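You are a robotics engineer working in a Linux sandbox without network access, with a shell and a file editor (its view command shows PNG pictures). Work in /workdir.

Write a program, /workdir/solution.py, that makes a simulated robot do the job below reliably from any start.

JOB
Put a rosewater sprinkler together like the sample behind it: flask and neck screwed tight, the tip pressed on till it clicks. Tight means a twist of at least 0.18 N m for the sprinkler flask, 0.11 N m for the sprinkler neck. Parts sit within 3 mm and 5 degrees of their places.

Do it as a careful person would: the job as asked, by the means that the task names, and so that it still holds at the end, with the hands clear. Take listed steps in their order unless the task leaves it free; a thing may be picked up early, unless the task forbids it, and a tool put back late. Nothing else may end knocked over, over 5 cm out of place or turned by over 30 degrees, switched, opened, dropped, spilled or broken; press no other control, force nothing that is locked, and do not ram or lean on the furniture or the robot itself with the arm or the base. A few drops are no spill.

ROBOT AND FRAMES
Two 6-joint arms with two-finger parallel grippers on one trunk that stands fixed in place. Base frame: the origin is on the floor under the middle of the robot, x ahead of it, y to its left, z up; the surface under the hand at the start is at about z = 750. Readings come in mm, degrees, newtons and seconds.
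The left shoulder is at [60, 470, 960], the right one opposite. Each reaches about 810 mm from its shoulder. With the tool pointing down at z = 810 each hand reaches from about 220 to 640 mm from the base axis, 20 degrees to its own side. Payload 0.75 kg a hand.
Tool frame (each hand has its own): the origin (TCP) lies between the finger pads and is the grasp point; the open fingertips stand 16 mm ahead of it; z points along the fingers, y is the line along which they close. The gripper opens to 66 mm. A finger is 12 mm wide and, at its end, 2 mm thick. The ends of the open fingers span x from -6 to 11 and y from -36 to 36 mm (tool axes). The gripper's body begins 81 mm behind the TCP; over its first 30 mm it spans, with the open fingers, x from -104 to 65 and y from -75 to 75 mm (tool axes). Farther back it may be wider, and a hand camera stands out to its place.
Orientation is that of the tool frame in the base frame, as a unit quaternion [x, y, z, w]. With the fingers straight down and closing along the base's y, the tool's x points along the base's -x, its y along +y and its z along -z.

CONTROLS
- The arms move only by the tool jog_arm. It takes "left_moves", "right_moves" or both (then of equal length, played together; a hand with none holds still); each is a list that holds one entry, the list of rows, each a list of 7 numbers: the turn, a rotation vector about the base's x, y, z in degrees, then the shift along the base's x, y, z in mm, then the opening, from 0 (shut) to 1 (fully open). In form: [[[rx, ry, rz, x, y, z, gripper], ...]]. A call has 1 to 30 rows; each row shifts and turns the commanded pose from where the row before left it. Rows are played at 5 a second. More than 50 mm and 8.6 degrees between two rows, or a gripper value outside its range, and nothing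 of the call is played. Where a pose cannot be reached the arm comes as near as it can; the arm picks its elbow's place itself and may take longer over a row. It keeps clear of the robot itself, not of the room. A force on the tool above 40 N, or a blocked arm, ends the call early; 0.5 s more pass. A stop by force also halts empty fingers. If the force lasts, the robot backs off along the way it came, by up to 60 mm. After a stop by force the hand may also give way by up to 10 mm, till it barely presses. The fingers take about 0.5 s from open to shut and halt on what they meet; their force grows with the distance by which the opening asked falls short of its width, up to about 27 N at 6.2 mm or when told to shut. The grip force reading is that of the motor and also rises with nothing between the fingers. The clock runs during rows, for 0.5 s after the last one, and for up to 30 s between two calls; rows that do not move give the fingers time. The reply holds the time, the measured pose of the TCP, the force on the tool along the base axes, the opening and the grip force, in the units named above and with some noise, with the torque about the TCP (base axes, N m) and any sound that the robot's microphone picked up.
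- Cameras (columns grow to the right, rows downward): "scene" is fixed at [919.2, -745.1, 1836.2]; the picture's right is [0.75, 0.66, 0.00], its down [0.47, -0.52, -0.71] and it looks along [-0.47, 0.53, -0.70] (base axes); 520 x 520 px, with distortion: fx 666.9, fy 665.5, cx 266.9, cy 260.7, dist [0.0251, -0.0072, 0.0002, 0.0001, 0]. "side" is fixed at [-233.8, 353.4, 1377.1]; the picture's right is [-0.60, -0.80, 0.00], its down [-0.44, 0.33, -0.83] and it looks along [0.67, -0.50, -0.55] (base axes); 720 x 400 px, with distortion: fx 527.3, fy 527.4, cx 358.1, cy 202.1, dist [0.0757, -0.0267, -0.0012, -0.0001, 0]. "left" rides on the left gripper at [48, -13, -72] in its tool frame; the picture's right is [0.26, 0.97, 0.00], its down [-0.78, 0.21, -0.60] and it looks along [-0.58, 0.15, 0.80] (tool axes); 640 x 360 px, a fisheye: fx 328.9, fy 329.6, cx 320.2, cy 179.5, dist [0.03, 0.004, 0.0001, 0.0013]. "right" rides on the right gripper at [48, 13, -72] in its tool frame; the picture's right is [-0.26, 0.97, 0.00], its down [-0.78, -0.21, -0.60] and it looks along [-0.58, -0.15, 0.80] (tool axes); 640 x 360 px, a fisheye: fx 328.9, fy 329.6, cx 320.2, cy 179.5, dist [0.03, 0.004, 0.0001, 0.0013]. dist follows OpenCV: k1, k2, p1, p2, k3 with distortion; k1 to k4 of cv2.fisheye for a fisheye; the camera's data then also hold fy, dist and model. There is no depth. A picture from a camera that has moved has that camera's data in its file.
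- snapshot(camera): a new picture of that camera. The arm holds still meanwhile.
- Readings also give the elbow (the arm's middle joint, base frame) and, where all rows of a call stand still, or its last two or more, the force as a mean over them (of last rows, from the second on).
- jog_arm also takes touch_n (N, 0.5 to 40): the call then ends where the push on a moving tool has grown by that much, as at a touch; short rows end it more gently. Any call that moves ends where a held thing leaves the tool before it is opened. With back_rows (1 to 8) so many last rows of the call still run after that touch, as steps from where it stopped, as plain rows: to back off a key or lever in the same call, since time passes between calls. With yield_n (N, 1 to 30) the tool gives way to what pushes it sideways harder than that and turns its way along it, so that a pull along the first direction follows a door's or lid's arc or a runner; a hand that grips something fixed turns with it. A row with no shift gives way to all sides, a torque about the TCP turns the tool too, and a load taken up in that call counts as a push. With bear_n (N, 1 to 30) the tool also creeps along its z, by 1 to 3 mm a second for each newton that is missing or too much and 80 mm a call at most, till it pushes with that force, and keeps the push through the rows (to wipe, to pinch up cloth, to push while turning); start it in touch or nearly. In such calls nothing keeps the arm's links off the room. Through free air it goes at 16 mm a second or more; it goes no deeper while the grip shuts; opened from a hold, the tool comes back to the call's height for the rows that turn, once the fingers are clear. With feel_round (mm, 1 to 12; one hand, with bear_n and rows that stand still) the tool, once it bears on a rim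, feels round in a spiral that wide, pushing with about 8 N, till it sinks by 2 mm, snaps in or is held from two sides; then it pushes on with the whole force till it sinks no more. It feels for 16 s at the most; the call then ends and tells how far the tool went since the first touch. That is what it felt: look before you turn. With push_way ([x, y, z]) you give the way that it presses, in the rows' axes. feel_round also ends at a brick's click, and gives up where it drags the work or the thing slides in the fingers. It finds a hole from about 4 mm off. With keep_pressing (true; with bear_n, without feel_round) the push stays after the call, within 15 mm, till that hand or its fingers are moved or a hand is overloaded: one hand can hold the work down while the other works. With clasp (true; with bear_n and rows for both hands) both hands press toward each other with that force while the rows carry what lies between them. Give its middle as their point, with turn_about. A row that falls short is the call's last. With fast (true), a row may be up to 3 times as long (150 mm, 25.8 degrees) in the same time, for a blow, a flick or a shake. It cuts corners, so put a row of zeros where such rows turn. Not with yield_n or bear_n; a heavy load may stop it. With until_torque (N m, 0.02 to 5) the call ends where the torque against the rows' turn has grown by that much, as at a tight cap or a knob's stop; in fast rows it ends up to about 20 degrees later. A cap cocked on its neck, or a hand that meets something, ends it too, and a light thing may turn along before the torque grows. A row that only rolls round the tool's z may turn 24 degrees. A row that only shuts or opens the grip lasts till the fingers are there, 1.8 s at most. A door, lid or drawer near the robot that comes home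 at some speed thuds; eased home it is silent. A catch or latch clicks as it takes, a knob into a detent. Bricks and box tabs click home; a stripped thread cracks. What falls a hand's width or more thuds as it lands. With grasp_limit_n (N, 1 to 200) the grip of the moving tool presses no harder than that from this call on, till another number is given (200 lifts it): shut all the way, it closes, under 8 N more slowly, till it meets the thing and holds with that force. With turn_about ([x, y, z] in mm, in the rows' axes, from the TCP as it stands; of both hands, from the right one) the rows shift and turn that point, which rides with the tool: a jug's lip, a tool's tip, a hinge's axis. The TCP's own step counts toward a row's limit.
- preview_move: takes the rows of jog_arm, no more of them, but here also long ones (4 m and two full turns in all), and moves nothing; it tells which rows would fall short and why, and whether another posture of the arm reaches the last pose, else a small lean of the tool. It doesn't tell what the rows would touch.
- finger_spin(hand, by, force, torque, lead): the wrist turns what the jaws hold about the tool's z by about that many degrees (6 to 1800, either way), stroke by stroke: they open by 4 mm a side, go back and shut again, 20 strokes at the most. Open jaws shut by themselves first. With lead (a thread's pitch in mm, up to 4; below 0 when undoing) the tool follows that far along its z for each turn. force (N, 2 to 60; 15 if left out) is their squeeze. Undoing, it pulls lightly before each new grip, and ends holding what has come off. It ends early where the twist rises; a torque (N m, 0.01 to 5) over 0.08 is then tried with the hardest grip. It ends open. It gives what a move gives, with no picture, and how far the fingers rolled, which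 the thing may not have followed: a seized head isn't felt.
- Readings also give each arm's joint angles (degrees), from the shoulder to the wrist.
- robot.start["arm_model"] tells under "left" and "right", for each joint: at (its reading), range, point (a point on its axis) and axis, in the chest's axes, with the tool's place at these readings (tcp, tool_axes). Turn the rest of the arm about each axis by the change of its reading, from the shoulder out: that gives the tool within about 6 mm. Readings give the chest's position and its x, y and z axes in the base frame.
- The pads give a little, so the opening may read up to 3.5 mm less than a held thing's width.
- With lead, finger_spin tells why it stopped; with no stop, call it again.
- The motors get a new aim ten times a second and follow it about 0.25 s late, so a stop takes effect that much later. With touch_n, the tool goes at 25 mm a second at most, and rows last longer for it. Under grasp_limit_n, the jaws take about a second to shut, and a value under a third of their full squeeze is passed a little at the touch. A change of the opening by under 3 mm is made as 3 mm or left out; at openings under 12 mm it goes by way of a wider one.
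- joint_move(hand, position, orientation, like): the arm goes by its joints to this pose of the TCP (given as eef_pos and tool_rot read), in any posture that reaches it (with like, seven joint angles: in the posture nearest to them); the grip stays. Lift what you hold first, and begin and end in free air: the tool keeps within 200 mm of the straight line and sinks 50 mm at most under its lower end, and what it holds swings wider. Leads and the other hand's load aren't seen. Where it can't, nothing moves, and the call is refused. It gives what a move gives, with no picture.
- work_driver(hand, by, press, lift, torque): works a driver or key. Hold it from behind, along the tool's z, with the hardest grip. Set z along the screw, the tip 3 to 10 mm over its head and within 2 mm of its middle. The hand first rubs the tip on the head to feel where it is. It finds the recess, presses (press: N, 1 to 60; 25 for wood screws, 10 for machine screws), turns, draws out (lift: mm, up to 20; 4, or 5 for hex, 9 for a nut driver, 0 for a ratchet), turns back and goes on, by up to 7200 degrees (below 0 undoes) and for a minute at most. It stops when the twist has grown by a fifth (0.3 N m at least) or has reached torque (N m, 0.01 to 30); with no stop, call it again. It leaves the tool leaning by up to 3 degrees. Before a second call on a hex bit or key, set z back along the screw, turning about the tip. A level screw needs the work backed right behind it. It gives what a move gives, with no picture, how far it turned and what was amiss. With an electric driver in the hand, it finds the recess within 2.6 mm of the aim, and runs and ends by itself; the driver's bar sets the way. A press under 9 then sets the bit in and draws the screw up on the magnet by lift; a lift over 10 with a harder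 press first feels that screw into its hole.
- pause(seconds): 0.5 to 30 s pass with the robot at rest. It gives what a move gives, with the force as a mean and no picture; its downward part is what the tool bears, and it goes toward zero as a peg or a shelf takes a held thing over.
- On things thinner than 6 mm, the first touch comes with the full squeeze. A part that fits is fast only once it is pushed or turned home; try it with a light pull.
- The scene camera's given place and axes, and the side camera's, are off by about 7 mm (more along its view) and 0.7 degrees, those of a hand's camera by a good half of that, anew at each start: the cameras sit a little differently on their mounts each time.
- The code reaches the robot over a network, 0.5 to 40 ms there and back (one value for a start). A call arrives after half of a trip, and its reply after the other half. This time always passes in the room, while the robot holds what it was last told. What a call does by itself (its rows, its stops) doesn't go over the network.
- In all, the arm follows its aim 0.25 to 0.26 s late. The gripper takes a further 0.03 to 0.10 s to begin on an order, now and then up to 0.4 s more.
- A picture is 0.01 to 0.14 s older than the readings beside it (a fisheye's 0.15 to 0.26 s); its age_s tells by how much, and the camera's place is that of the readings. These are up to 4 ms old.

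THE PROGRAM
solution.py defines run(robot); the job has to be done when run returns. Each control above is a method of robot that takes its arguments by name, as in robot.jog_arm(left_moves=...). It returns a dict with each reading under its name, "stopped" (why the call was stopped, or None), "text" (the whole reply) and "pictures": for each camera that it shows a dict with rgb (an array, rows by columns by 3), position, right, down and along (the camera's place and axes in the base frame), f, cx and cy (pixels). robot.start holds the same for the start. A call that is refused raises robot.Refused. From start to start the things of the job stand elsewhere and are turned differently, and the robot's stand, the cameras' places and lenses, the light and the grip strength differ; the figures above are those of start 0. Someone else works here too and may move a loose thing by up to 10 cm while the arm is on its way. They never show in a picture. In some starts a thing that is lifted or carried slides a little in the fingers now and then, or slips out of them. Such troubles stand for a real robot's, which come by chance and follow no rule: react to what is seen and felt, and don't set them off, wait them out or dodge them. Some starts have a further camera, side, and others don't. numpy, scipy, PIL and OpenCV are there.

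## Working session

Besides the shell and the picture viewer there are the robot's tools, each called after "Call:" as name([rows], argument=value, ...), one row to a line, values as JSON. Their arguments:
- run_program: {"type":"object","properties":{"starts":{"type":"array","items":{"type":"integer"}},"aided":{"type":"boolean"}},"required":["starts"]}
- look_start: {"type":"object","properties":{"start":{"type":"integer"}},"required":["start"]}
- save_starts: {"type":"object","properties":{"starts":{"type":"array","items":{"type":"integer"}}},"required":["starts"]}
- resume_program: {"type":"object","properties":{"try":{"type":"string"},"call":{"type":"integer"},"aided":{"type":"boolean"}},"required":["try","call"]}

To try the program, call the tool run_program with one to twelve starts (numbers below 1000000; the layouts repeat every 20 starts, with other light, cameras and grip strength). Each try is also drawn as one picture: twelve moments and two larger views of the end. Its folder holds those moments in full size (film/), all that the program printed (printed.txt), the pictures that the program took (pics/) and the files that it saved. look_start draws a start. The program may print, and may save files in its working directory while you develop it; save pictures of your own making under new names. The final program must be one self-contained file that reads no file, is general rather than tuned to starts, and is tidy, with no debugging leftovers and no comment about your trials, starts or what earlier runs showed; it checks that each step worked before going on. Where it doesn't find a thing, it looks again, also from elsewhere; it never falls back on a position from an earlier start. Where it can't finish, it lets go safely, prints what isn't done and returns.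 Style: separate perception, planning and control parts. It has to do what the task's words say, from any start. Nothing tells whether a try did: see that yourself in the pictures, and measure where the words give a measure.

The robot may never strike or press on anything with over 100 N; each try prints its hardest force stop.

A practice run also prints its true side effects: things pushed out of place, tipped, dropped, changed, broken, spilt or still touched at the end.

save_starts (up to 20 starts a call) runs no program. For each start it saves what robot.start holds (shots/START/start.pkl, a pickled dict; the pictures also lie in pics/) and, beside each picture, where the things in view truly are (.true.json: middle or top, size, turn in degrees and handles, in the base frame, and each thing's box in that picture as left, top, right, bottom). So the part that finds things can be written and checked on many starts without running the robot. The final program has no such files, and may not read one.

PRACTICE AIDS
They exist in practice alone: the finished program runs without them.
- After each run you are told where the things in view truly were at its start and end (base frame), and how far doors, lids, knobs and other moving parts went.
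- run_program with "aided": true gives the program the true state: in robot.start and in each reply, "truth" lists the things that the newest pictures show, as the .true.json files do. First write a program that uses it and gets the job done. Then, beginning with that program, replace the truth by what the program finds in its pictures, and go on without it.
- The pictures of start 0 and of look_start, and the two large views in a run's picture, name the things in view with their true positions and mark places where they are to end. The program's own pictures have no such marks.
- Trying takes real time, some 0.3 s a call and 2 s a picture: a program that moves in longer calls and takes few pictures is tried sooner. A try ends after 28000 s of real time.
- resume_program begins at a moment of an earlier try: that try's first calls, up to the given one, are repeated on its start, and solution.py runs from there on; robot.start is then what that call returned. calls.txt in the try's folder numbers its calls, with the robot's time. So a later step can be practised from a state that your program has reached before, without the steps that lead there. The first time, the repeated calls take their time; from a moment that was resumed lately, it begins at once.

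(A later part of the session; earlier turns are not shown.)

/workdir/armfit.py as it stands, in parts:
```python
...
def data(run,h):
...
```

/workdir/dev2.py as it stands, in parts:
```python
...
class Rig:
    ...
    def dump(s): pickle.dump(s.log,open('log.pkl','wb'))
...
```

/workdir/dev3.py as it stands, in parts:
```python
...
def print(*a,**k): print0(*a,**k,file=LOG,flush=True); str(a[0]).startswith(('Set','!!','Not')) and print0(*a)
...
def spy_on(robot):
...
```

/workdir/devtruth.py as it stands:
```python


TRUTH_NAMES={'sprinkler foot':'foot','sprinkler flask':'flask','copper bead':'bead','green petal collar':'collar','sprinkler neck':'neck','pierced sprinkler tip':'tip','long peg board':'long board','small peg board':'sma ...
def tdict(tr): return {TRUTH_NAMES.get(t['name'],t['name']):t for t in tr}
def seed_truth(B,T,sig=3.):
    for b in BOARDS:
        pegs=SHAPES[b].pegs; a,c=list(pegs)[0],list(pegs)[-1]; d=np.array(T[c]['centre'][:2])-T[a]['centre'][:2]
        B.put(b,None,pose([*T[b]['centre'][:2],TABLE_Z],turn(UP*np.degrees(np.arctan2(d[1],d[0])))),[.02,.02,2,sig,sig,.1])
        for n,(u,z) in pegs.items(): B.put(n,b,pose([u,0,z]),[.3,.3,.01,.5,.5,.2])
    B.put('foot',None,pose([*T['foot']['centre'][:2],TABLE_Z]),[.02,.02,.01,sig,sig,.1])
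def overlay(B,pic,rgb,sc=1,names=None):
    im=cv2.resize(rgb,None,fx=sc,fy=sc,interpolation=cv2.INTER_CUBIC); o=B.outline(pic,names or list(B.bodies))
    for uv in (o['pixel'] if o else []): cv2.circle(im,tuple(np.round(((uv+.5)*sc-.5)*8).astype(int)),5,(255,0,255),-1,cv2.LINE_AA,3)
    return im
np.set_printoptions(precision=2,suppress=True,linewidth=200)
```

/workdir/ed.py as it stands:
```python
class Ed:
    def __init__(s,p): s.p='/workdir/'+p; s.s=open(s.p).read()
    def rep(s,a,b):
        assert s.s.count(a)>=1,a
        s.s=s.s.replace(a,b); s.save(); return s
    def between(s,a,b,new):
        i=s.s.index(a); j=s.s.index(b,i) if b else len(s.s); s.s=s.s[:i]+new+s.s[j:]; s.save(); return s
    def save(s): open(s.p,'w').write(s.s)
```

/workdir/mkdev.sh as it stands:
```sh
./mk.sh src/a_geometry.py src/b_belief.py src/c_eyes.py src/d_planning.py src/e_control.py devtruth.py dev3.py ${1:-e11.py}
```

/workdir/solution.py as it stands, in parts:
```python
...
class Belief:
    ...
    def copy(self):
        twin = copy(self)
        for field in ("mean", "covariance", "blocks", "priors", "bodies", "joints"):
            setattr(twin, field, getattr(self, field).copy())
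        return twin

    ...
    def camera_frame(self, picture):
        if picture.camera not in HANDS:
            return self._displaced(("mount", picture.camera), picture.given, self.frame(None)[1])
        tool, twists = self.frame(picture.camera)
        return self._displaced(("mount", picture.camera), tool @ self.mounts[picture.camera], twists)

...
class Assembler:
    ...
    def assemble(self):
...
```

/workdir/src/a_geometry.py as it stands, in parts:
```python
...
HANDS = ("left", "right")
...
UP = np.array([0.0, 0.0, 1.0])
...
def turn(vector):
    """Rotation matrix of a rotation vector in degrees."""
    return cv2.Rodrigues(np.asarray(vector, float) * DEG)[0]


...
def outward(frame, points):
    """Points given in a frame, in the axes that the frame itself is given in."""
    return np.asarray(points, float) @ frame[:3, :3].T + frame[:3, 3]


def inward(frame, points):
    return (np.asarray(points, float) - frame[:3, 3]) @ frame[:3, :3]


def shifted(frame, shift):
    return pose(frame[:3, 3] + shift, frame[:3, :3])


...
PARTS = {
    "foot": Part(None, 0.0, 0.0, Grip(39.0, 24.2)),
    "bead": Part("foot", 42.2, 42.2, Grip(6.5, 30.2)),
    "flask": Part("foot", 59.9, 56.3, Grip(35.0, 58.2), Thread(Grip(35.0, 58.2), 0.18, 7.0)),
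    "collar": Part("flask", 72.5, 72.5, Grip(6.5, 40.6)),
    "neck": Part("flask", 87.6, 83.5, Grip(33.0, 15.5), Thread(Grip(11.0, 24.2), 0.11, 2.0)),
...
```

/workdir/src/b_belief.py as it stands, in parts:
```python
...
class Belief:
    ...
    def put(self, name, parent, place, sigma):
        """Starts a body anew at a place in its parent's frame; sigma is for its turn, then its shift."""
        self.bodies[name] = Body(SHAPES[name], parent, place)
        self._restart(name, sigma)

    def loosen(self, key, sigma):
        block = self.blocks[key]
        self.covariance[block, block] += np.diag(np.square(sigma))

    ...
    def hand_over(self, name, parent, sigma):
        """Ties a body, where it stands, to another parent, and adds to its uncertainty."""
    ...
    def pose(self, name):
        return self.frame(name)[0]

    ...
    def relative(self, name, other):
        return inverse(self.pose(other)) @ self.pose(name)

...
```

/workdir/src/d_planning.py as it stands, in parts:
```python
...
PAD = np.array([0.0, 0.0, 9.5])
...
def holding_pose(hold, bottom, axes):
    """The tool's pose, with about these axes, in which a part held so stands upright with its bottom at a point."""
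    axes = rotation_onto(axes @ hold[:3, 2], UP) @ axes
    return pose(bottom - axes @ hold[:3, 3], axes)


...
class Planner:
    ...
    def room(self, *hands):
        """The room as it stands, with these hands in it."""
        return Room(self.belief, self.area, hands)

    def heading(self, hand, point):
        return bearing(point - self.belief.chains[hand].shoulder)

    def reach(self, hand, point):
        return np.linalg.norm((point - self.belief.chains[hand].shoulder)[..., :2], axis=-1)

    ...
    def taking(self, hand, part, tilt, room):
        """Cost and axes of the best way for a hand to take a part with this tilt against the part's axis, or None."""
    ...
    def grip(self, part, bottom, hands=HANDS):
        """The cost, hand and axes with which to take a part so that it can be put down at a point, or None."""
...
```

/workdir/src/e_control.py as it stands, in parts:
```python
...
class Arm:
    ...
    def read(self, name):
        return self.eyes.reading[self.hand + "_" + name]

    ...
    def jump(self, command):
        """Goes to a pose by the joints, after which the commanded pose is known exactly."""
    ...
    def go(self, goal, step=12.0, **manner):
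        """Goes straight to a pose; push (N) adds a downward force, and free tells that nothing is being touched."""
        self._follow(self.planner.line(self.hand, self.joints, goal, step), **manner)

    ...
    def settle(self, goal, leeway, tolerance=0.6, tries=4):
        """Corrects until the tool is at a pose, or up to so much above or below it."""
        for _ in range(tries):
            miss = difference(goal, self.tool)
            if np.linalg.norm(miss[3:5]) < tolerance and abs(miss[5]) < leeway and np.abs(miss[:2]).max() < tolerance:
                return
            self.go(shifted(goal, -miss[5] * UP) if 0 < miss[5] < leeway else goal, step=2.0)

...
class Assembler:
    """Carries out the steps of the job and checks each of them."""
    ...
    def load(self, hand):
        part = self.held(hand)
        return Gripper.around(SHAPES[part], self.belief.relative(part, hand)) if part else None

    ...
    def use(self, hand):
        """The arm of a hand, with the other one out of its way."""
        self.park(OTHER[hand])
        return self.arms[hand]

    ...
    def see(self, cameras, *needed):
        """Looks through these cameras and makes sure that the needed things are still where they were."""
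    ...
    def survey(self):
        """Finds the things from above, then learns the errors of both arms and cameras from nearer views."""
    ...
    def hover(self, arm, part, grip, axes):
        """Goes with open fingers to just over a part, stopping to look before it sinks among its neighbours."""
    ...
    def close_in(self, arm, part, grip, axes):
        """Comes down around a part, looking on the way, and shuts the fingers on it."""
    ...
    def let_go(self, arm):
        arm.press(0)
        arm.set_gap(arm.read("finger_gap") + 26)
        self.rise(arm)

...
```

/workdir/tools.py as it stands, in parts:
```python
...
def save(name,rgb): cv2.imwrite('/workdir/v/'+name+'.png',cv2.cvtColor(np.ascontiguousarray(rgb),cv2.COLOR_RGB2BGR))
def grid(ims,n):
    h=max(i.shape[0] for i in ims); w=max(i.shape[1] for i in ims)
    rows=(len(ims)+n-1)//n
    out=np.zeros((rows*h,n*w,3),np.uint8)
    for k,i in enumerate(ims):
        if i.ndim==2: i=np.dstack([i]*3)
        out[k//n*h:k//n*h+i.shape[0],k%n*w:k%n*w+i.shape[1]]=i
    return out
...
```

```bash
cd /workdir && grep -n "^PAD" runs/0{23,24,25,26,27,28,31}_start*/solution.py | cut -c1-120; grep -n "Grip(\|GRIP" runs/02{3,5,6}_start4/solution.py | cut -c1-220; for r in 012 014 016 018 020 022; do echo == $r; grep -n -i "grasp\|depth\|grip" runs/${r}_start0/solution.py | tail -5 | cut -c1-220; done
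```

```text
runs/023_start0/solution.py:708:PAD = np.array([0.0, 0.0, 7.0])
runs/023_start4/solution.py:708:PAD = np.array([0.0, 0.0, 7.0])
runs/024_start4/solution.py:708:PAD = np.array([0.0, 0.0, 7.0])
runs/025_start4/solution.py:708:PAD = np.array([0.0, 0.0, 7.0])
runs/026_start4/solution.py:710:PAD = np.array([0.0, 0.0, 9.5])
runs/026_start7/solution.py:710:PAD = np.array([0.0, 0.0, 9.5])
runs/027_start1/solution.py:710:PAD = np.array([0.0, 0.0, 9.5])
runs/027_start17/solution.py:710:PAD = np.array([0.0, 0.0, 9.5])
runs/027_start4/solution.py:710:PAD = np.array([0.0, 0.0, 9.5])
runs/028_start1/solution.py:710:PAD = np.array([0.0, 0.0, 9.5])
runs/028_start2/solution.py:710:PAD = np.array([0.0, 0.0, 9.5])
runs/028_start3/solution.py:710:PAD = np.array([0.0, 0.0, 9.5])
runs/028_start4/solution.py:710:PAD = np.array([0.0, 0.0, 9.5])
runs/031_start1/solution.py:912:PAD = np.array([0.0, 0.0, 9.5])
runs/031_start3/solution.py:912:PAD = np.array([0.0, 0.0, 9.5])
== 012
80:        depth = np.maximum(points[..., 2], 1e-6)
81:        x, y = points[..., 0] / depth, points[..., 1] / depth
705:    def grip(s,h,g,tail=2,**k): s.g[h]=g; return s.play(h,[],tail,**k)
743:        s.go(h,G(6),step=15,tail=2); s.look(h); s.settle(h,G(0),3,'grasp'); s.grip(h,0,4); s.show(h,'gripped')
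772:        s.look(h); s.grip(h,.7,3); B.put('bead',SHAPES['bead'],'foot',pose([0,0,42.2]),[.3,.3,.01,.5,.5,.2]); B.loosen('foot',[0,0,0,1,1,0]); s.go(h,shifted(B.pose(h),UP*40),tail=2); s.look(h); s.go(h,shifted(B.pose(
== 014
80:        depth = np.maximum(points[..., 2], 1e-6)
81:        x, y = points[..., 0] / depth, points[..., 1] / depth
706:    def grip(s,h,g,tail=2,**k): s.g[h]=g; return s.play(h,[],tail,**k)
744:        s.go(h,G(6),step=15,tail=2); s.look(h); s.settle(h,G(0),3,'grasp'); s.grip(h,0,4); s.show(h,'gripped')
== 016
81:        x, y = points[..., 0] / depth, points[..., 1] / depth
709:    def grip(s,h,g,tail=2,**k): s.g[h]=g; return s.play(h,[],tail,**k)
747:        s.go(h,G(6),step=15,tail=2); s.look(h); s.settle(h,G(0),3,'grasp'); s.grip(h,0,4); s.show(h,'gripped')
771:        s.press(h,0); s.grip(h,1,3); B.loosen('foot',[0,0,0,2,2,0]); B.loosen('flask',[0,0,0,0,0,2]); roll(s,h,s.q[h][5]-60); s.look(h)
773:        s.grip(h,0,4); brief(s,h,'shut',*N)
== 018
772:    B=s.B; s.press(h,0); s.grip(h,g,3); B.loosen('foot',[0,0,0,1.5,1.5,0]); A=B.pose(h); s.go(h,pose(B.position(n)+(gz+lift)*UP,A[:3,:3]),step=12); roll(s,h,s.q[h][5]-to)
774:    s.settle(h,pose(B.position(n)+gz*UP,R),5); s.grip(h,0,4); brief(s,h,'shut %s'%B.relative(n,h)[:3,3],*N)
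781:        B.put('foot',SHAPES['foot'],None,pose([*B.position(h)[:2],750]),[.02,.02,.01,2,2,.1]); s.dir[h]=np.array([0,-1.4,-.5,0,0,0]); regrip(s,h,'flask',42,0,N=N)
785:        s.press(h,0); s.grip(h,1,3); s.go(h,shifted(B.pose(h),40*UP),step=12); s.look(h); s.go(h,shifted(B.pose(h),60*UP)); brief(s,h,'left',*N)
788:        s.grip(h,.9,3); B.put('collar',SHAPES['collar'],'flask',pose([0,0,72.5]),[.3,.3,.01,.5,.5,.2]); s.go(h,shifted(B.pose(h),40*UP),step=12); s.look(h,tag='c'); s.park(h); brief(s,h,'collar','collar',*N)
== 020
709:    def grip(s,h,g,tail=2,**k): s.g[h]=g; return s.play(h,[],tail,**k)
747:        s.go(h,G(6),step=15,tail=2); s.look(h); s.settle(h,G(0),3,'grasp'); s.grip(h,0,4); s.show(h,'gripped')
771:def regrip(s,h,n,gz,to,lift=30,g=1,N=()):
772:    B=s.B; s.press(h,0); s.grip(h,g,3); B.loosen('foot',[0,0,0,1.5,1.5,0]); A=B.pose(h); s.go(h,pose(B.position(n)+(gz+lift)*UP,A[:3,:3]),step=12); roll(s,h,s.q[h][5]-to)
774:    s.settle(h,pose(B.position(n)+gz*UP,R),5); s.grip(h,0,4); brief(s,h,'shut %s'%B.relative(n,h)[:3,3],*N)
== 022
724:    def grip(s,h,g,tail=2,**k): s.g[h]=g; return s.play(h,[],tail,**k)
762:        s.go(h,G(6),step=15,tail=2); s.look(h); s.settle(h,G(0),3,'grasp'); s.grip(h,0,4); s.show(h,'gripped')
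786:def regrip(s,h,n,gz,to,lift=30,g=1,N=()):
787:    B=s.B; s.press(h,0); s.grip(h,g,3); B.loosen('foot',[0,0,0,1.5,1.5,0]); A=B.pose(h); s.go(h,pose(B.position(n)+(gz+lift)*UP,A[:3,:3]),step=12); roll(s,h,s.q[h][5]-to)
789:    s.settle(h,pose(B.position(n)+gz*UP,R),5); s.grip(h,0,4); brief(s,h,'shut %s'%B.relative(n,h)[:3,3],*N)
```

```bash
cd /workdir && cat > e16.py <<'EOF'
def run(robot):
    """grip depth test"""
    R=spy_on(robot); A=R.A=Assembler(R); B=A.belief
    try:
        for arm in A.arms.values(): arm.jump(arm.home)
        A.survey()
        for part,depths in (('bead',(9.5,6,3.5)),('collar',(9.5,6,3.5)),('tip',(9.5,5,1.5)),('flask',(9.5,4,0,-5))):
            for d in depths:
                PAD[2]=d; body=B.bodies[part]; home=B.pose(part); grip=PARTS[part].carry
                hand=min(HANDS,key=lambda h:A.planner.reach(h,home[:3,3])); arm=A.use(hand); axes=A.planner.taking(hand,part,0,A.planner.room())[1]
                A.hover(arm,part,grip,axes); A.close_in(arm,part,grip,axes)
                def rep(tag):
                    A.see([hand]); h=B.relative(part,hand); t=R.T[part]
                    print('!!',part,d,tag,'eq',outward(h,grip.height*UP).round(1),'lean',(h[:2,2]*57.3).round(1),'gap',arm.read('finger_gap'),'T tilt',t['tilt'],'yaw',t['yaw'],'z',t['centre'][2],'fit %.2f'%A.eyes.fits[part][0])
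                B.hand_over(part,hand,A.IN_HAND); start=arm.tool
                arm.go(shifted(start,20*UP),step=3,free=False); arm.go(shifted(start,40*UP),step=5,rest=2); B.loosen(part,A.IN_HAND); rep('up')
                top=arm.tool; across=turn(UP*A.planner.heading(hand,top[:3,3]))[:,1]
                arm.go(pose(top[:3,3]+20*UP,turn(-25*across)@top[:3,:3]),rest=4); arm.go(top,rest=2); B.loosen(part,A.IN_HAND); rep('swung')
                over=lambda z: holding_pose(B.relative(part,hand),outward(B.pose(body.parent)@body.place,z*UP),axes)
                arm.go(over(26),step=3,rest=2); A.see([hand]); arm.settle(over(21),2); arm.go(over(0),step=2,free=False,rest=1)
                A.let_go(arm); B.put(part,body.parent,body.place,(1,1,.01,.7,.7,1))
    except Exception: print('!!',traceback.format_exc())
    finally: pickle.dump(R.log,open('log.pkl','wb'))
EOF
./mkdev.sh e16.py
```

```text
(no output)
```

Call:
run_program(starts=[7], aided=true)

```text
start 7: the program ran to its end; ended at 92 s after 28 calls; force stops 0; side effects: none; picture: runs/035_start7/film.png
truly, at the start (base frame, mm): sprinkler foot middle [410.0, 49.0, 783.0], turned 68.0 degrees; copper bead middle [347.0, -108.0, 777.0], turned 93.0 degrees; green petal collar middle [324.0, 192.0, 775.0], turned 98.0 degrees; sprinkler flask middle [312.0, 281.0, 808.0], turned 98.0 degrees; sprinkler neck middle [350.0, -168.0, 811.0], turned 93.0 degrees; pierced sprinkler tip middle [344.0, -48.0, 776.0], turned 93.0 degrees; long peg board middle [347.0, -108.0, 764.0], turned -87.0 degrees; small peg board middle [318.0, 237.0, 764.0], turned -82.0 degrees; sample sprinkler middle [518.0, 255.0, 879.0], turned 94.0 degrees; water jug middle [350.0, -400.0, 855.0],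 turned -70.0 degrees; sample sign middle [547.0, 79.0, 769.0], turned -111.0 degrees
truly, at the end (base frame, mm): sprinkler foot middle [410.0, 49.0, 783.0], turned 68.0 degrees; copper bead middle [347.0, -108.0, 777.0], turned 93.0 degrees; green petal collar middle [324.0, 192.0, 775.0], turned 98.0 degrees; sprinkler flask middle [312.0, 281.0, 808.0], turned 98.0 degrees; sprinkler neck middle [350.0, -168.0, 811.0], turned 93.0 degrees; pierced sprinkler tip middle [344.0, -48.0, 776.0], turned 93.0 degrees; water jug middle [350.0, -400.0, 855.0], turned -70.0 degrees; small peg board middle [318.0, 237.0, 764.0], turned -82.0 degrees; sample sprinkler middle [518.0, 255.0, 879.0], turned 94.0 degrees; long peg board middle [347.0, -108.0, 764.0], turned -87.0 degrees
!! Traceback (most recent call last):
  File "solution.py", line 1947, in run
    hand=min(HANDS,key=lambda h:A.planner.reach(h,home[:3,3])); arm=A.use(hand); axes=A.planner.taking(hand,part,0,A.planner.room())[1]
                                                                                      ~~~~~~~~~~~~~~~~~~~~~~~~~~~~~~~~~~~~~~~~~~~~~~^^^
TypeError: 'NoneType' object is not subscriptable
```

```bash
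cd /workdir && python - <<'EOF'
from ed import Ed
Ed('e16.py').rep("hand=min(HANDS,key=lambda h:A.planner.reach(h,home[:3,3])); arm=A.use(hand); axes=A.planner.taking(hand,part,0,A.planner.room())[1]",
"_,hand,axes=min(((t[0]+abs(tl)/20,h,t[1]) for h in HANDS for tl in (0,12,20,28,36) for t in [A.planner.taking(h,part,tl,A.planner.room())] if t),key=lambda x:x[0]); arm=A.use(hand)")
EOF
./mkdev.sh e16.py
```

```text
(no output)
```

Call:
run_program(starts=[7], aided=true)

```text
start 7: the program ran to its end; ended at 141 s after 69 calls; force stops 0; side effects: sp board r is still touched; sp bead is still touched; picture: runs/036_start7/film.png
truly, at the start (base frame, mm): sprinkler foot middle [410.0, 49.0, 783.0], turned 68.0 degrees; copper bead middle [347.0, -108.0, 777.0], turned 93.0 degrees; green petal collar middle [324.0, 192.0, 775.0], turned 98.0 degrees; sprinkler flask middle [312.0, 281.0, 808.0], turned 98.0 degrees; sprinkler neck middle [350.0, -168.0, 811.0], turned 93.0 degrees; pierced sprinkler tip middle [344.0, -48.0, 776.0], turned 93.0 degrees; long peg board middle [347.0, -108.0, 764.0], turned -87.0 degrees; small peg board middle [318.0, 237.0, 764.0], turned -82.0 degrees; sample sprinkler middle [518.0, 255.0, 879.0], turned 94.0 degrees; water jug middle [350.0, -400.0, 855.0], turned -70.0 degrees; sample sign middle [547.0, 79.0, 769.0], turned -111.0 degrees
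truly, at the end (base frame, mm): sprinkler foot middle [410.0, 49.0, 783.0], turned 68.0 degrees; copper bead middle [347.0, -105.0, 784.0], turned 88.0 degrees; green petal collar middle [324.0, 192.0, 775.0], turned 98.0 degrees; sprinkler flask middle [312.0, 281.0, 808.0], turned 98.0 degrees; sprinkler neck middle [348.0, -167.0, 812.0], turned 94.0 degrees; pierced sprinkler tip middle [341.0, -47.0, 776.0], turned 94.0 degrees; long peg board middle [344.0, -107.0, 765.0], turned -86.0 degrees; sample sign middle [547.0, 79.0, 769.0], turned -111.0 degrees; water jug middle [350.0, -400.0, 855.0], turned -70.0 degrees; small peg board middle [318.0, 237.0, 764.0], turned -82.0 degrees; sample sprinkler middle [518.0, 255.0, 879.0], turned 94.0 degrees
!! bead 9.5 up eq [-0.4  0.1  8.8] lean [-18.8   0.3] gap 29.4 T tilt 1 yaw 93.0 z 811.0 fit 0.37
!! bead 9.5 swung eq [-0.3  0.   8.8] lean [-18.2   0.6] gap 29.4 T tilt 1 yaw 93.0 z 808.0 fit 0.47
!! Traceback (most recent call last):
  File "solution.py", line 1948, in run
    A.hover(arm,part,grip,axes); A.close_in(arm,part,grip,axes)
                                 ~~~~~~~~~~^^^^^^^^^^^^^^^^^^^^
  File "solution.py", line 1616, in close_in
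    raise Setback(f"the {arm.hand} hand has no proper grip on the {part}")
<run_path>.Setback: the left hand has no proper grip on the bead
```

```bash
cd /workdir && tail -25 runs/036_start7/dev.txt | cut -c1-200; python - <<'EOF'
import pickle
L=pickle.load(open('/workdir/runs/036_start7/log.pkl','rb'))
for i,(n,k,r) in enumerate(L):
    if i>44 and 'left_eef_pos' in r: print(i,r['left_eef_pos'],r['left_finger_gap'],r['left_force'],[(t['centre'],t['tilt']) for t in r.get('truth',[]) if 'bead' in t['name']])
EOF
ls runs/036_start7/o*.jpg | tail -1
```

```text
  look 8 #26 l smal:0.59 coll:0.41 long:0.49 neck:0.48 bead:0.61 tip:0.43 samp:0.33 foot:0.36 fing:0.63 
  look 9 #31 l long:0.61 neck:0.44 bead:0.65 fing:0.65 
  look 10 #33 l long:0.59 neck:0.43 bead:0.63 fing:0.65 
  look 11 #35 l long:0.59 neck:0.44 bead:0.65 fing:0.65 
  look 12 #37 l long:0.58 neck:0.43 bead:0.63 tip:0.43 fing:0.65 
  look 13 #39 l long:0.56 neck:0.44 bead:0.69 tip:0.40 fing:0.64 
  look 14 #44 l long:0.59 neck:0.41 bead:0.37  hold [ 1.76  0.03 14.97] [-18.83   0.33]
!! bead 9.5 up eq [-0.4  0.1  8.8] lean [-18.8   0.3] gap 29.4 T tilt 1 yaw 93.0 z 811.0 fit 0.37
  look 15 #47 l long:0.58 neck:0.43 bead:0.47 tip:0.43  hold [ 1.77 -0.06 14.93] [-18.22   0.64]
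!! bead 9.5 swung eq [-0.3  0.   8.8] lean [-18.2   0.6] gap 29.4 T tilt 1 yaw 93.0 z 808.0 fit 0.47
  look 16 #49 l long:0.57 neck:0.42 bead:0.45 tip:0.39  hold [ 1.7  -0.09 14.98] [-18.26   0.7 ]
  look 17 #59 l long:0.59 neck:0.44 fing:0.64 
  look 18 #61 l long:0.59 neck:0.44 bead:0.70 fing:0.64 
  look 19 #63 l long:0.58 neck:0.48 bead:0.65 fing:0.68 
  look 20 #65 l long:0.54 neck:0.43 bead:0.57 fing:0.66 
  look 21 #67 l long:0.51 neck:0.46 bead:0.58 tip:0.35 fing:0.63 
   MOVED #69 bead [347.0, -108.0, 777.0] [347.0, -105.0, 784.0] -5.0 36 hand [-0.  3.  7.]
!! Traceback (most recent call last):
  File "solution.py", line 1948, in run
    A.hover(arm,part,grip,axes); A.close_in(arm,part,grip,axes)
                                 ~~~~~~~~~~^^^^^^^^^^^^^^^^^^^^
  File "solution.py", line 1616, in close_in
    raise Setback(f"the {arm.hand} hand has no proper grip on the {part}")
<run_path>.Setback: the left hand has no proper grip on the bead

45 [345.3, -106.3, 843.8] 29.4 [5.4, -11.6, -3.7] [([349.0, -112.0, 834.0], 24)]
46 [341.5, -106.7, 819.2] 29.4 [-2.6, 6.5, 0.7] [([345.0, -108.0, 808.0], 1)]
48 [342.6, -108.3, 812.7] 29.4 [-6.6, 12.1, 0.6] [([346.0, -110.0, 802.0], 1)]
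50 [343.9, -108.1, 809.0] 29.4 [-2.3, 6.2, 1.9] [([347.0, -109.0, 798.0], 1)]
51 [344.0, -107.1, 807.8] 29.4 [0.1, -2.3, -2.0] [([348.0, -108.0, 797.0], 2)]
52 [343.5, -106.9, 788.0] 29.4 [-3.1, 6.4, 3.9] [([347.0, -108.0, 777.0], 2)]
53 [343.7, -106.9, 788.2] 29.4 [-0.7, 2.5, -2.4] [([347.0, -108.0, 777.0], 2)]
54 [343.9, -107.0, 788.5] 55.4 [-2.1, 2.3, -1.2] [([347.0, -108.0, 777.0], 0)]
55 [344.0, -106.0, 811.0] 55.4 [1.4, -0.3, -4.3] [([347.0, -108.0, 777.0], 0)]
56 [344.4, -107.0, 815.1] 55.4 [4.5, -9.7, -3.4] [([347.0, -108.0, 777.0], 0)]
57 [344.3, -107.1, 816.0] 55.4 [4.7, -9.8, -3.3] [([347.0, -108.0, 777.0], 0)]
58 [346.2, -107.7, 899.7] 55.4 [8.1, -14.5, -1.5] [([347.0, -108.0, 777.0], 0)]
60 [346.9, -107.5, 866.6] 55.4 [0.8, -1.9, 3.5] [([347.0, -108.0, 777.0], 0)]
62 [346.6, -106.1, 829.6] 55.4 [-0.7, 0.8, 2.3] [([347.0, -108.0, 777.0], 0)]
64 [347.2, -106.7, 808.9] 55.4 [0.8, -1.8, 2.4] [([347.0, -108.0, 777.0], 0)]
66 [346.3, -105.5, 791.1] 55.4 [0.4, 0.4, 1.5] [([347.0, -108.0, 777.0], 0)]
68 [346.9, -105.8, 785.1] 55.4 [1.9, -1.7, 2.1] [([347.0, -108.0, 777.0], 0)]
69 [346.9, -105.0, 783.8] 23.4 [2.4, -1.9, 3.4] [([347.0, -105.0, 784.0], 36)]
runs/036_start7/o21.jpg
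```

```bash
cd /workdir && ls runs/036_start7/film runs/034_start9/pics | head -30; python - <<'EOF'
from tools import *
import glob
fs=sorted(glob.glob('runs/034_start11/pics/*_right.png'))
fl=sorted(glob.glob('runs/034_start11/pics/*_left.png'))
print(len(fs),len(fl))
EOF
grep -n "put_on" -A6 runs/034_start11/dev.txt | cut -c1-160 | head -40
```

```text
runs/034_start9/pics:
000_left.json
000_left.png
000_right.json
000_right.png
000_scene.json
000_scene.png
000_side.json
000_side.png
005_left.json
005_left.png
008_left.json
008_left.png
014_right.json
014_right.png
017_right.json
017_right.png
024_right.json
024_right.png
028_right.json
028_right.png
034_left.json
034_left.png
038_left.json
038_left.png
042_left.json
042_left.png
043_scene.json
043_scene.png
048_left.json
48 71
26:== put_on right bead #72
27-  look 21 #76 r foot:0.32 long:0.48 bead:0.46 tip:0.37  hold [ 2.49  0.03 14.19] [-16.41   1.11]
28-  look 22 #77 l smal:0.49 coll:0.18 flas:0.28 foot:0.31 tip:0.25 fing:0.56 
29-     bead #77 rel [-0.93 -0.99 97.12] tilt 2.7 z 861.3 roll -3.4 lag 0.1 F [4.6, 8.9, -1.8] Tz -0.03 gap 29.3 T y-151 t1 z847 fy133
30-  look 23 #79 r smal:0.36 foot:0.33 long:0.50 bead:0.49 tip:0.29  hold [ 2.44 -0.05 14.15] [-15.97   1.56]
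31-  look 24 #80 l smal:0.48 coll:0.19 flas:0.27 foot:0.31 tip:0.26 fing:0.54 
32-     bead #80 rel [-0.43 -1.31 80.73] tilt 0.7 z 845.0 roll -2.6 lag 0.1 F [-7.8, -12.8, -0.7] Tz 0.03 gap 29.3 T y-150 t4 z829 fy133
--
51:== put_on left flask #111
52-  look 36 #116 l smal:0.53 flas:0.26 foot:0.40 long:0.47 neck:0.42 fing:0.58  hold [-0.54  0.16 43.42] [ 0.54 -0.41]
53-  look 37 #117 r flas:0.35 foot:0.39 long:0.46 neck:0.48 bead:0.49 tip:0.25 samp:0.25 fing:0.64 
54-     flask #117 rel [-2.55  0.68 91.45] tilt 0.5 z 884.9 roll 0.6 lag -0.2 F [-2.5, 4.1, -1.7] Tz 0.02 gap 56.4 T y111 t1 z841 fy133
55-  look 38 #119 l smal:0.55 flas:0.23 foot:0.41 long:0.48 fing:0.58  hold [-0.53  0.17 43.43] [ 0.53 -0.42]
56-  look 39 #120 r flas:0.45 foot:0.35 long:0.45 neck:0.48 bead:0.48 tip:0.21 samp:0.23 fing:0.64 
57-     flask #120 rel [ 1.37  0.17 82.05] tilt 0.2 z 875.5 roll 0.6 lag -0.2 F [-0.6, 0.7, -0.4] Tz -0.02 gap 56.4 T y111 t1 z831 fy133
--
101:== put_on left collar #249
102-  look 62 #253 l smal:0.46 coll:0.16 flas:0.32 long:0.47 samp:0.20 fing:0.60  hold [ 0.04  0.13 15.92] [-1.18 -0.32]
103-  look 63 #254 r smal:0.46 coll:0.11 flas:0.35 foot:0.34 long:0.46 neck:0.44 bead:0.44 tip:0.19 samp:0.28 fing:0.63 
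104-     collar #254 rel [ -2.17  -1.47 119.84] tilt 0.5 z 941.7 roll 0.7 lag -0.0 F [-2.9, 4.7, -1.5] Tz -0.01 gap 38.4 T y101 t1 z926 fy130
105-  look 64 #256 l smal:0.46 coll:0.16 flas:0.32 long:0.49 samp:0.20 fing:0.60  hold [ 0.07  0.08 15.87] [-1.21 -0.15]
106-  look 65 #257 r smal:0.43 coll:0.12 flas:0.36 foot:0.36 long:0.45 neck:0.44 bead:0.45 tip:0.18 samp:0.25 fing:0.63 
107-     collar #257 rel [  0.7   -0.72 106.22] tilt 0.1 z 928.1 roll 0.9 lag -0.3 F [-0.4, -0.3, 1.8] Tz -0.03 gap 38.4 T y101 t1 z912 fy130
--
126:== put_on left neck #288
127-  look 77 #293 l long:0.42 neck:0.37 samp:0.30  hold [20.49  0.01 36.64] [-33.5   -0.11]
128-  look 78 #294 r smal:0.50 coll:0.11 flas:0.35 foot:0.35 long:0.46 neck:0.34 bead:0.41 tip:0.16 samp:0.29 fing:0.58 
129-     neck #294 rel [  0.17  -0.75 129.13] tilt 1.1 z 976.8 roll 0.8 lag -0.0 F [2.9, -4.9, -0.6] Tz 0.01 gap 14.4 T y85 t1 z935 fy130
130-  look 79 #296 l long:0.43 neck:0.38 samp:0.30  hold [20.46  0.01 36.65] [-33.53  -0.12]
131-  look 80 #297 r smal:0.51 coll:0.11 flas:0.38 foot:0.35 long:0.46 neck:0.43 bead:0.46 tip:0.20 samp:0.29 fing:0.57 
132-     neck #297 rel [ -1.     0.37 106.04] tilt 0.3 z 953.8 roll 0.2 lag 0.2 F [0.1, -0.6, 2.6] Tz -0.01 gap 14.4 T y85 t1 z912 fy130
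--
185:== put_on right tip #470
186-  look 108 #473 r smal:0.37 neck:0.42 tip:0.38 samp:0.30  hold [ 8.75 -0.25 23.64] [-24.92   1.06]
187-  look 109 #474 l smal:0.42 coll:0.27 flas:0.43 long:0.43 neck:0.48 tip:0.43 samp:0.30 fing:0.57 
188-     tip #474 rel [  0.16   1.74 127.15] tilt 6.0 z 1041.1 roll -3.2 lag -0.1 F [-3.5, -8.0, -3.4] Tz -0.01 gap 26.2 T y87 t4 z1015 fy115
189-  look 110 #476 r smal:0.36 neck:0.40 tip:0.35 samp:0.30  hold [ 8.88 -0.15 23.3 ] [-24.72   0.83]
190-  look 111 #477 l smal:0.40 coll:0.28 flas:0.43 long:0.41 neck:0.46 tip:0.37 samp:0.27 fing:0.55 
191-     tip #477 rel [  1.11  -0.5  112.29] tilt 0.3 z 1026.6 roll -3.0 lag -0.2 F [-7.7, -14.0, -5.6] Tz -0.01 gap 26.2 T y87 t2 z1000 fy115
```

```bash
cd /workdir && python - <<'EOF'
from tools import *
ims=[]
for n in (26,39,41,65,67,80):
    im=cv2.imread('runs/034_start11/o%02d.jpg'%n)[...,::-1]; ims.append(im)
save('a',grid(ims,3))
im=cv2.imread('runs/036_start7/film.png')[...,::-1]; print(im.shape)
EOF
ls runs/036_start7/film
```

```text
(1000, 1280, 3)
00_0s.png
01_17s.png
02_30s.png
03_41s.png
04_56s.png
05_70s.png
06_82s.png
07_98s.png
08_111s.png
09_117s.png
10_131s.png
11_141s.png
```

View /workdir/v/a.png

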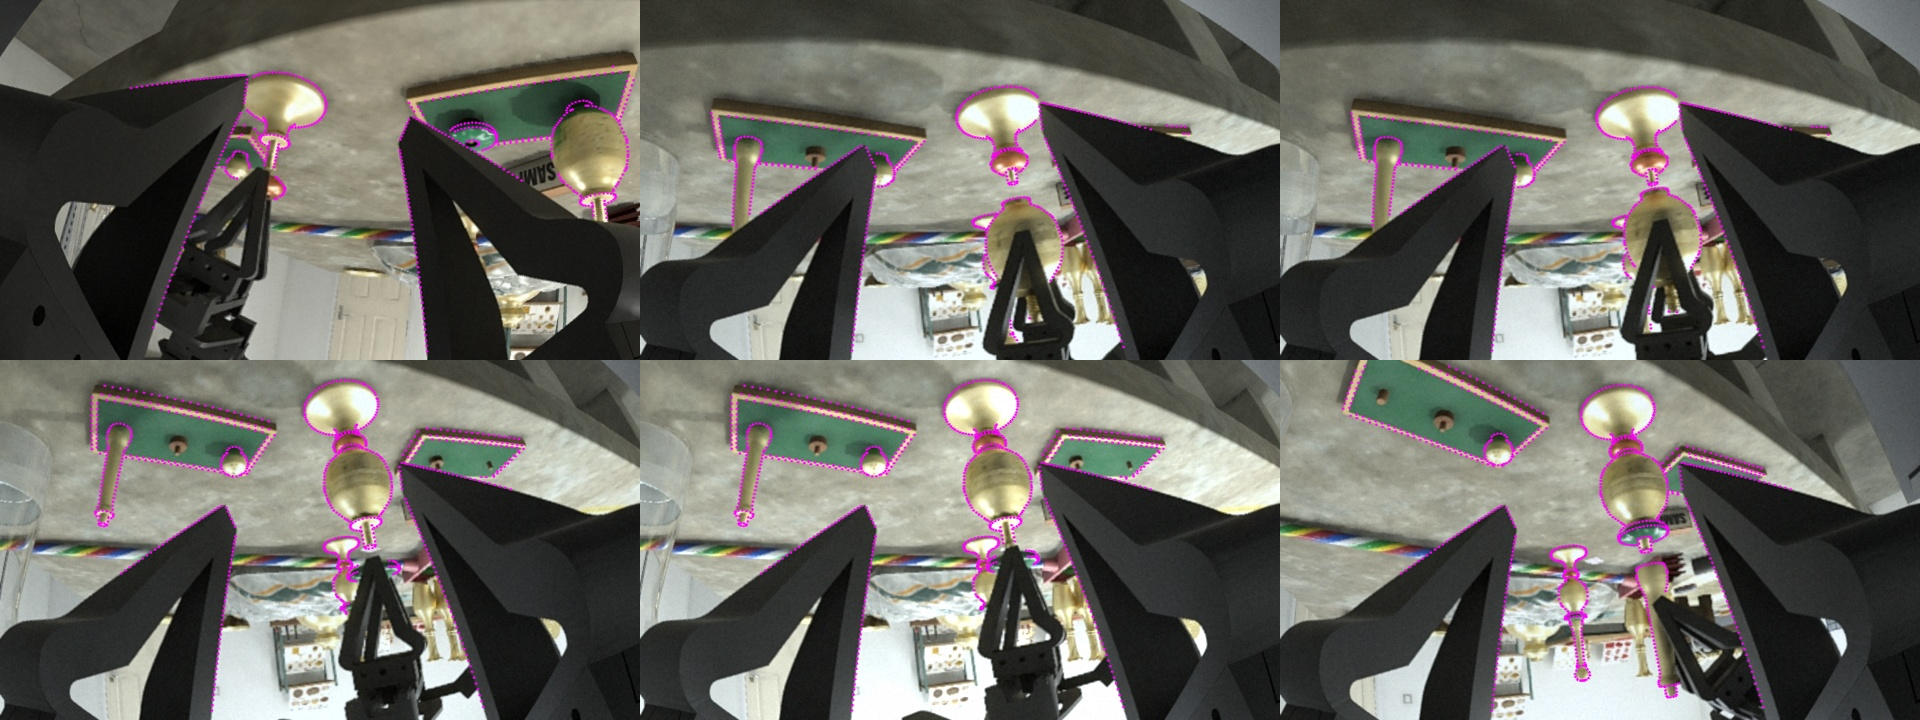

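```bash
cd /workdir && python - <<'EOF'
from ed import Ed
e=Ed('e16.py')
e.rep("(('bead',(9.5,6,3.5)),('collar',(9.5,6,3.5)),('tip',(9.5,5,1.5)),('flask',(9.5,4,0,-5)))","(('flask',(5,1,-4,-10)),('tip',(7,4,1.5)),('collar',(8,6.5,5)),('bead',(8.5,7.5)))")
e.rep("A.hover(arm,part,grip,axes); A.close_in(arm,part,grip,axes)","""A.hover(arm,part,grip,axes)
                try: A.close_in(arm,part,grip,axes)
                except Setback as x:
                    print('!!',part,d,x,arm.read('finger_gap'),R.T[part]['tilt'],R.T[part]['centre']); A.let_go(arm); continue
                print('!!',part,d,'shut',inward(arm.tool,outward(B.pose(part),grip.height*UP)).round(1),arm.read('finger_gap'),R.T[part]['tilt'],R.T[part]['centre'])""")
EOF
./mkdev.sh e16.py
```

```text
(no output)
```

Call:
run_program(starts=[7], aided=true)

```text
start 7: the program ran to its end; ended at 548 s after 369 calls; force stops 0; side effects: none; picture: runs/037_start7/film.png
truly, at the start (base frame, mm): sprinkler foot middle [410.0, 49.0, 783.0], turned 68.0 degrees; copper bead middle [347.0, -108.0, 777.0], turned 93.0 degrees; green petal collar middle [324.0, 192.0, 775.0], turned 98.0 degrees; sprinkler flask middle [312.0, 281.0, 808.0], turned 98.0 degrees; sprinkler neck middle [350.0, -168.0, 811.0], turned 93.0 degrees; pierced sprinkler tip middle [344.0, -48.0, 776.0], turned 93.0 degrees; long peg board middle [347.0, -108.0, 764.0], turned -87.0 degrees; small peg board middle [318.0, 237.0, 764.0], turned -82.0 degrees; sample sprinkler middle [518.0, 255.0, 879.0], turned 94.0 degrees; water jug middle [350.0, -400.0, 855.0], turned -70.0 degrees; sample sign middle [547.0, 79.0, 769.0], turned -111.0 degrees
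truly, at the end (base frame, mm): sprinkler foot middle [448.0, 139.0, 783.0], turned 66.0 degrees; copper bead middle [347.0, -108.0, 777.0], turned 94.0 degrees; green petal collar middle [326.0, 191.0, 775.0], turned 98.0 degrees; sprinkler flask middle [313.0, 281.0, 808.0], turned 97.0 degrees; sprinkler neck middle [350.0, -168.0, 811.0], turned 94.0 degrees; pierced sprinkler tip middle [343.0, -48.0, 776.0], turned 92.0 degrees; long peg board middle [346.0, -108.0, 764.0], turned -86.0 degrees; sample sign middle [547.0, 79.0, 769.0], turned -111.0 degrees; water jug middle [350.0, -400.0, 855.0], turned -70.0 degrees; small peg board middle [318.0, 237.0, 764.0], turned -82.0 degrees; sample sprinkler middle [518.0, 255.0, 879.0], turned 94.0 degrees
847.0 fit 0.36
!! flask 1 swung eq [ 0.  -0.1  3.2] lean [0.5 0.1] gap 56.4 T tilt 1 yaw 98.0 z 842.0 fit 0.38
!! flask -4 shut [ 0.8  0.6 -1.4] 55.1 0 [313.0, 281.0, 808.0]
!! flask -4 up eq [-0.1 -0.  -1.6] lean [ 0.7 -0.1] gap 55.1 T tilt 0 yaw 98.0 z 847.0 fit 0.37
!! flask -4 swung eq [-0.1 -0.  -1.5] lean [ 0.7 -0. ] gap 55.1 T tilt 2 yaw 97.0 z 842.0 fit 0.38
!! flask -10 the left hand has no proper grip on the flask 52.1 0 [313.0, 281.0, 808.0]
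!! tip 7 shut [0.  0.1 6. ] 26.1 0 [343.0, -48.0, 776.0]
!! tip 7 up eq [ 0.1 -0.1  6.3] lean [-0.1 -0.3] gap 26.1 T tilt 0 yaw 93.0 z 814.0 fit 0.29
!! tip 7 swung eq [ 0.1 -0.1  6.4] lean [-0.1 -0.5] gap 26.1 T tilt 1 yaw 93.0 z 811.0 fit 0.30
!! tip 4 shut [ 0.2 -0.   3.5] 25.1 0 [344.0, -48.0, 776.0]
!! tip 4 up eq [ 0.1 -0.1  3.7] lean [-0.1 -0.3] gap 25.1 T tilt 0 yaw 93.0 z 816.0 fit 0.30
!! tip 4 swung eq [ 0.  -0.1  3.8] lean [ 0.2 -0.3] gap 25.1 T tilt 0 yaw 93.0 z 814.0 fit 0.30
!! tip 1.5 shut [-0.4  0.2  1.2] 24.4 0 [343.0, -48.0, 776.0]
!! tip 1.5 up eq [-0.3 -0.   1.5] lean [0.4 0.4] gap 24.4 T tilt 0 yaw 92.0 z 814.0 fit 0.30
!! tip 1.5 swung eq [-0.4 -0.1  1.7] lean [0.2 0.3] gap 24.4 T tilt 1 yaw 92.0 z 811.0 fit 0.27
!! collar 8 shut [-0.  -0.5  7.5] 38.6 0 [325.0, 192.0, 776.0]
!! collar 8 up eq [-0.6 -0.   7.6] lean [-1.3  0.1] gap 38.6 T tilt 1 yaw 98.0 z 815.0 fit 0.19
!! collar 8 swung eq [-0.9 -0.   7.9] lean [-1.6 -0.1] gap 38.6 T tilt 1 yaw 98.0 z 809.0 fit 0.21
!! collar 6.5 shut [ 0.7 -0.4  5.4] 38.0 3 [325.0, 193.0, 776.0]
!! collar 6.5 up eq [0.1 0.4 5.1] lean [-1.2 -1. ] gap 38.0 T tilt 3 yaw 99.0 z 817.0 fit 0.18
!! collar 6.5 swung eq [-0.1  0.4  5.2] lean [-1.4 -1.8] gap 38.0 T tilt 2 yaw 99.0 z 813.0 fit 0.20
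!! collar 5 shut [-0.3 -0.2  4.6] 38.6 0 [326.0, 191.0, 775.0]
!! collar 5 up eq [-1.5 -0.   4.4] lean [-1.4  0.3] gap 38.6 T tilt 1 yaw 99.0 z 815.0 fit 0.20
!! collar 5 swung eq [-1.7  0.1  4.7] lean [-1.5 -0.1] gap 38.6 T tilt 1 yaw 99.0 z 810.0 fit 0.23
!! bead 8.5 shut [-1.  -0.1  7.7] 29.4 1 [347.0, -109.0, 777.0]
!! bead 8.5 up eq [-1.1  0.1  7.4] lean [-18.5   0.3] gap 29.4 T tilt 1 yaw 94.0 z 812.0 fit 0.52
!! bead 8.5 swung eq [-1.1  0.2  7.6] lean [-18.    0.4] gap 29.4 T tilt 1 yaw 93.0 z 811.0 fit 0.53
!! bead 7.5 shut [0.9 0.5 6.9] 29.4 1 [347.0, -108.0, 778.0]
!! bead 7.5 up eq [0.7 0.  6.5] lean [-19.    0.8] gap 29.4 T tilt 1 yaw 94.0 z 812.0 fit 0.43
!! bead 7.5 swung eq [ 0.7 -0.1  6.6] lean [-18.9   0.9] gap 29.4 T tilt 1 yaw 93.0 z 811.0 fit 0.41
```

```bash
cd /workdir && cat runs/034_start9/pics/005_left.json; echo; head -8 runs/034_start9/calls.txt | cut -c1-150; ls runs/034_start9/pics | grep png | sed -n 5,12p | tr '\n' ' '; python - <<'EOF'
import pickle
L=pickle.load(open('/workdir/runs/034_start9/log.pkl','rb'))
print([(i,n) for i,(n,k,r) in enumerate(L[:16])]); print(L[0][2]['pictures']['left'].keys()); print([r for n,k,r in L if n=='snapshot'][0].keys())
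EOF
```

```text
{"position": [252.8, 184.7, 1118.3], "right": [-0.0237, 0.9997, 0.0092], "down": [0.806, 0.0137, 0.5917], "along": [0.5914, 0.0214, -0.8061], "f": 328.9, "cx": 320.2, "cy": 179.5, "fy": 329.6, "dist": [0.03, 0.004, 0.0001, 0.0013], "model": "fisheye", "age_s": 0.219}
1 1.2 s joint_move
2 2.9 s joint_move
3 7.6 s jog_arm
4 7.6 s snapshot
5 16.5 s jog_arm
6 16.5 s snapshot
7 25.9 s jog_arm
8 26.8 s jog_arm
005_left.png 008_left.png 014_right.png 017_right.png 024_right.png 028_right.png 034_left.png 038_left.png [(0, 'start'), (1, 'joint_move'), (2, 'joint_move'), (3, 'jog_arm'), (4, 'snapshot'), (5, 'jog_arm'), (6, 'snapshot'), (7, 'jog_arm'), (8, 'jog_arm'), (9, 'jog_arm'), (10, 'snapshot'), (11, 'jog_arm'), (12, 'snapshot'), (13, 'jog_arm'), (14, 'jog_arm'), (15, 'jog_arm')]
dict_keys(['position', 'right', 'down', 'along', 'f', 'cx', 'cy', 'fy', 'dist', 'model', 'age_s', 'rgb'])
dict_keys(['stopped', 'text', 'taken', 'truth'])
```

```bash
cd /workdir && cat > replay.py <<'EOF'
import pickle,glob,json,re,cv2,numpy as np,os
class End(BaseException): pass
class Replay:
    class Refused(Exception): pass
    def __init__(s,d):
        s.L=pickle.load(open(d+'/log.pkl','rb')); s.start=s.L[0][2]; s.i=0
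        s.pics=sorted((f for f in glob.glob(d+'/pics/*.png') if not os.path.basename(f).startswith('000')),key=lambda f:int(os.path.basename(f).split('_')[0])); s.T={}
    def __getattr__(s,name):
        def f(**k):
            s.i+=1
            if s.i>=len(s.L) or s.L[s.i][0]!=name: raise End
            r=dict(s.L[s.i][2]); s.T.update({t['name']:t for t in r.get('truth',[])})
            if name=='snapshot':
                p=s.pics.pop(0); data=json.load(open(p[:-3]+'json')); data['rgb']=cv2.imread(p)[...,::-1].copy(); r['pictures']={k['camera']:data}; s.data=data; s.file=p
            return r
        return f
def program(d):
    src=open(d+'/solution.py').read(); src=src[:src.index('\nTRUTH_NAMES=')]; G={}; exec(src,G); return G
EOF
cat > t22.py <<'EOF'
import sys; from replay import *
exec(open('devtruth.py').read().split('def seed')[0])
for d in sys.argv[1:]:
    G=program(d); R=Replay(d); A=G['Assembler'](R); A.MOST_SETBACKS=4; look0=G['Eyes'].look; rec=[]; B=A.belief; n=[0]
    def look(s,c):
        held=[p for p,b in B.bodies.items() if b.parent==c and p!='foot']; before=held and B.relative(held[0],c)
        pic=look0(s,c); n[0]+=1
        if held:
            T=tdict(R.T.values()); p=held[0]
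            rec.append(dict(run=d,n=n[0],part=p,hand=c,file=R.file,before=before,hold=B.relative(p,c),tool=B.pose(c),camera=B.camera_frame(pic)[0],gap=pic.gaps[c],tilt=T[p]['tilt'],centre=T[p]['centre'],fit=s.fits[p],
              state={k:v for k,v in vars(B.copy()).items() if k not in('chains','bodies')},bodies={k:(b.parent,b.place) for k,b in B.bodies.items()},joints=pic.joints,gaps=pic.gaps))
        return pic
    G['Eyes'].look=look
    try: A.assemble()
    except End: print('ended at',R.i,'of',len(R.L))
    print(d,R.i,len(R.L),len(rec),flush=True); pickle.dump(rec,open(d+'/held.pkl','wb'))
EOF
export OMP_NUM_THREADS=1; time python t22.py runs/034_start*
```

```text
runs/034_start0 510 511 30
runs/034_start11 501 502 30
Setback: the left arm was stopped: stopped in row 14 (left hand): the held thing left the tool; the commanded pose is now the measured one.
Setback: the left arm was stopped: stopped in row 13 (left hand): the held thing left the tool; the commanded pose is now the measured one.
Setback: the neck is not where it was.
Setback: the neck is not where it was.
runs/034_start12 464 465 35
Setback: the foot has been moved.
Setback: the left arm was stopped: stopped in row 5 (left hand): the held thing left the tool; the commanded pose is now the measured one.
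runs/034_start2 671 672 44
Setback: the flask is not where it was.
Setback: the collar is not found.
Setback: the collar is not found.
Setback: the left arm was stopped: stopped in row 18 (left hand): the held thing left the tool; the commanded pose is now the measured one.
runs/034_start5 178 179 19
runs/034_start7 496 497 30
runs/034_start8 532 533 30
Setback: the bead is not where it was.
Setback: the bead is not where it was.
Setback: the bead is not where it was.
Setback: the left arm was stopped: stopped in row 20 (left hand): the held thing left the tool; the commanded pose is now the measured one.
runs/034_start9 194 195 21
real	9m31.054s
user	9m18.833s
sys	0m3.211s
```

```bash
cd /workdir && grep -v "^$" runs/034_start12/dev.txt | grep -A16 "take neck" | cut -c1-200 | head -24; python - <<'EOF'
from tools import *
import pickle
ims=[]
def add(run,part,ks):
    rec=[r for r in pickle.load(open(f'runs/{run}/held.pkl','rb')) if r['part']==part]
    for k in ks: ims.append(cv2.imread('runs/%s/o%02d.jpg'%(run,rec[k]['n']))[...,::-1])
add('034_start12','neck',(0,1)); add('034_start7','neck',(2,)); add('034_start7','tip',(2,));add('034_start8','tip',(3,)); add('034_start8','collar',(3,)); add('034_start2','bead',(2,3)); add('034_start12','bead',(-4,))
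save('a',grid(ims,3))
EOF
```

```text
== take neck #403
  look 115 #407 l neck:0.45 fing:0.56 
  look 116 #409 l long:0.54 neck:0.40 fing:0.62 
  look 117 #411 l long:0.54 neck:0.38 fing:0.63 
  look 118 #417 l long:0.54 neck:0.33  hold [20.1   0.14 35.74] [-33.51  -0.26]
  look 119 #420 l long:0.55 neck:0.09  hold [20.55  0.81 35.77] [-33.18  -0.35]
== put_on left neck #420
  look 120 #424 l neck:0.12  hold [23.89 -0.38 36.18] [-34.02   0.01]
  look 121 #425 r foot:0.33 samp:0.20 neck:0.06 smal:0.50 coll:0.22 flas:0.37 bead:0.50 fing:0.55 
Setback: the neck is not where it was.
== withdraw #425
== survey #429
  look 122 #431 l long:0.39 neck:0.17 tip:0.24 smal:0.45  hold [24.3  -0.36 36.77] [-35.17   0.31]
  look 123 #433 l foot:0.29 samp:0.23 long:0.32 neck:0.19 tip:0.18 smal:0.50 flas:0.42  hold [24.31 -0.37 36.85] [-35.32   0.36]
  look 124 #437 r long:0.26 smal:0.43 fing:0.65 
  look 125 #439 r long:0.33 tip:0.16 smal:0.39 fing:0.69 
  look 126 #444 r foot:0.36 samp:0.27 long:0.49 tip:0.20 smal:0.47 coll:0.25 flas:0.35 fing:0.65 
```

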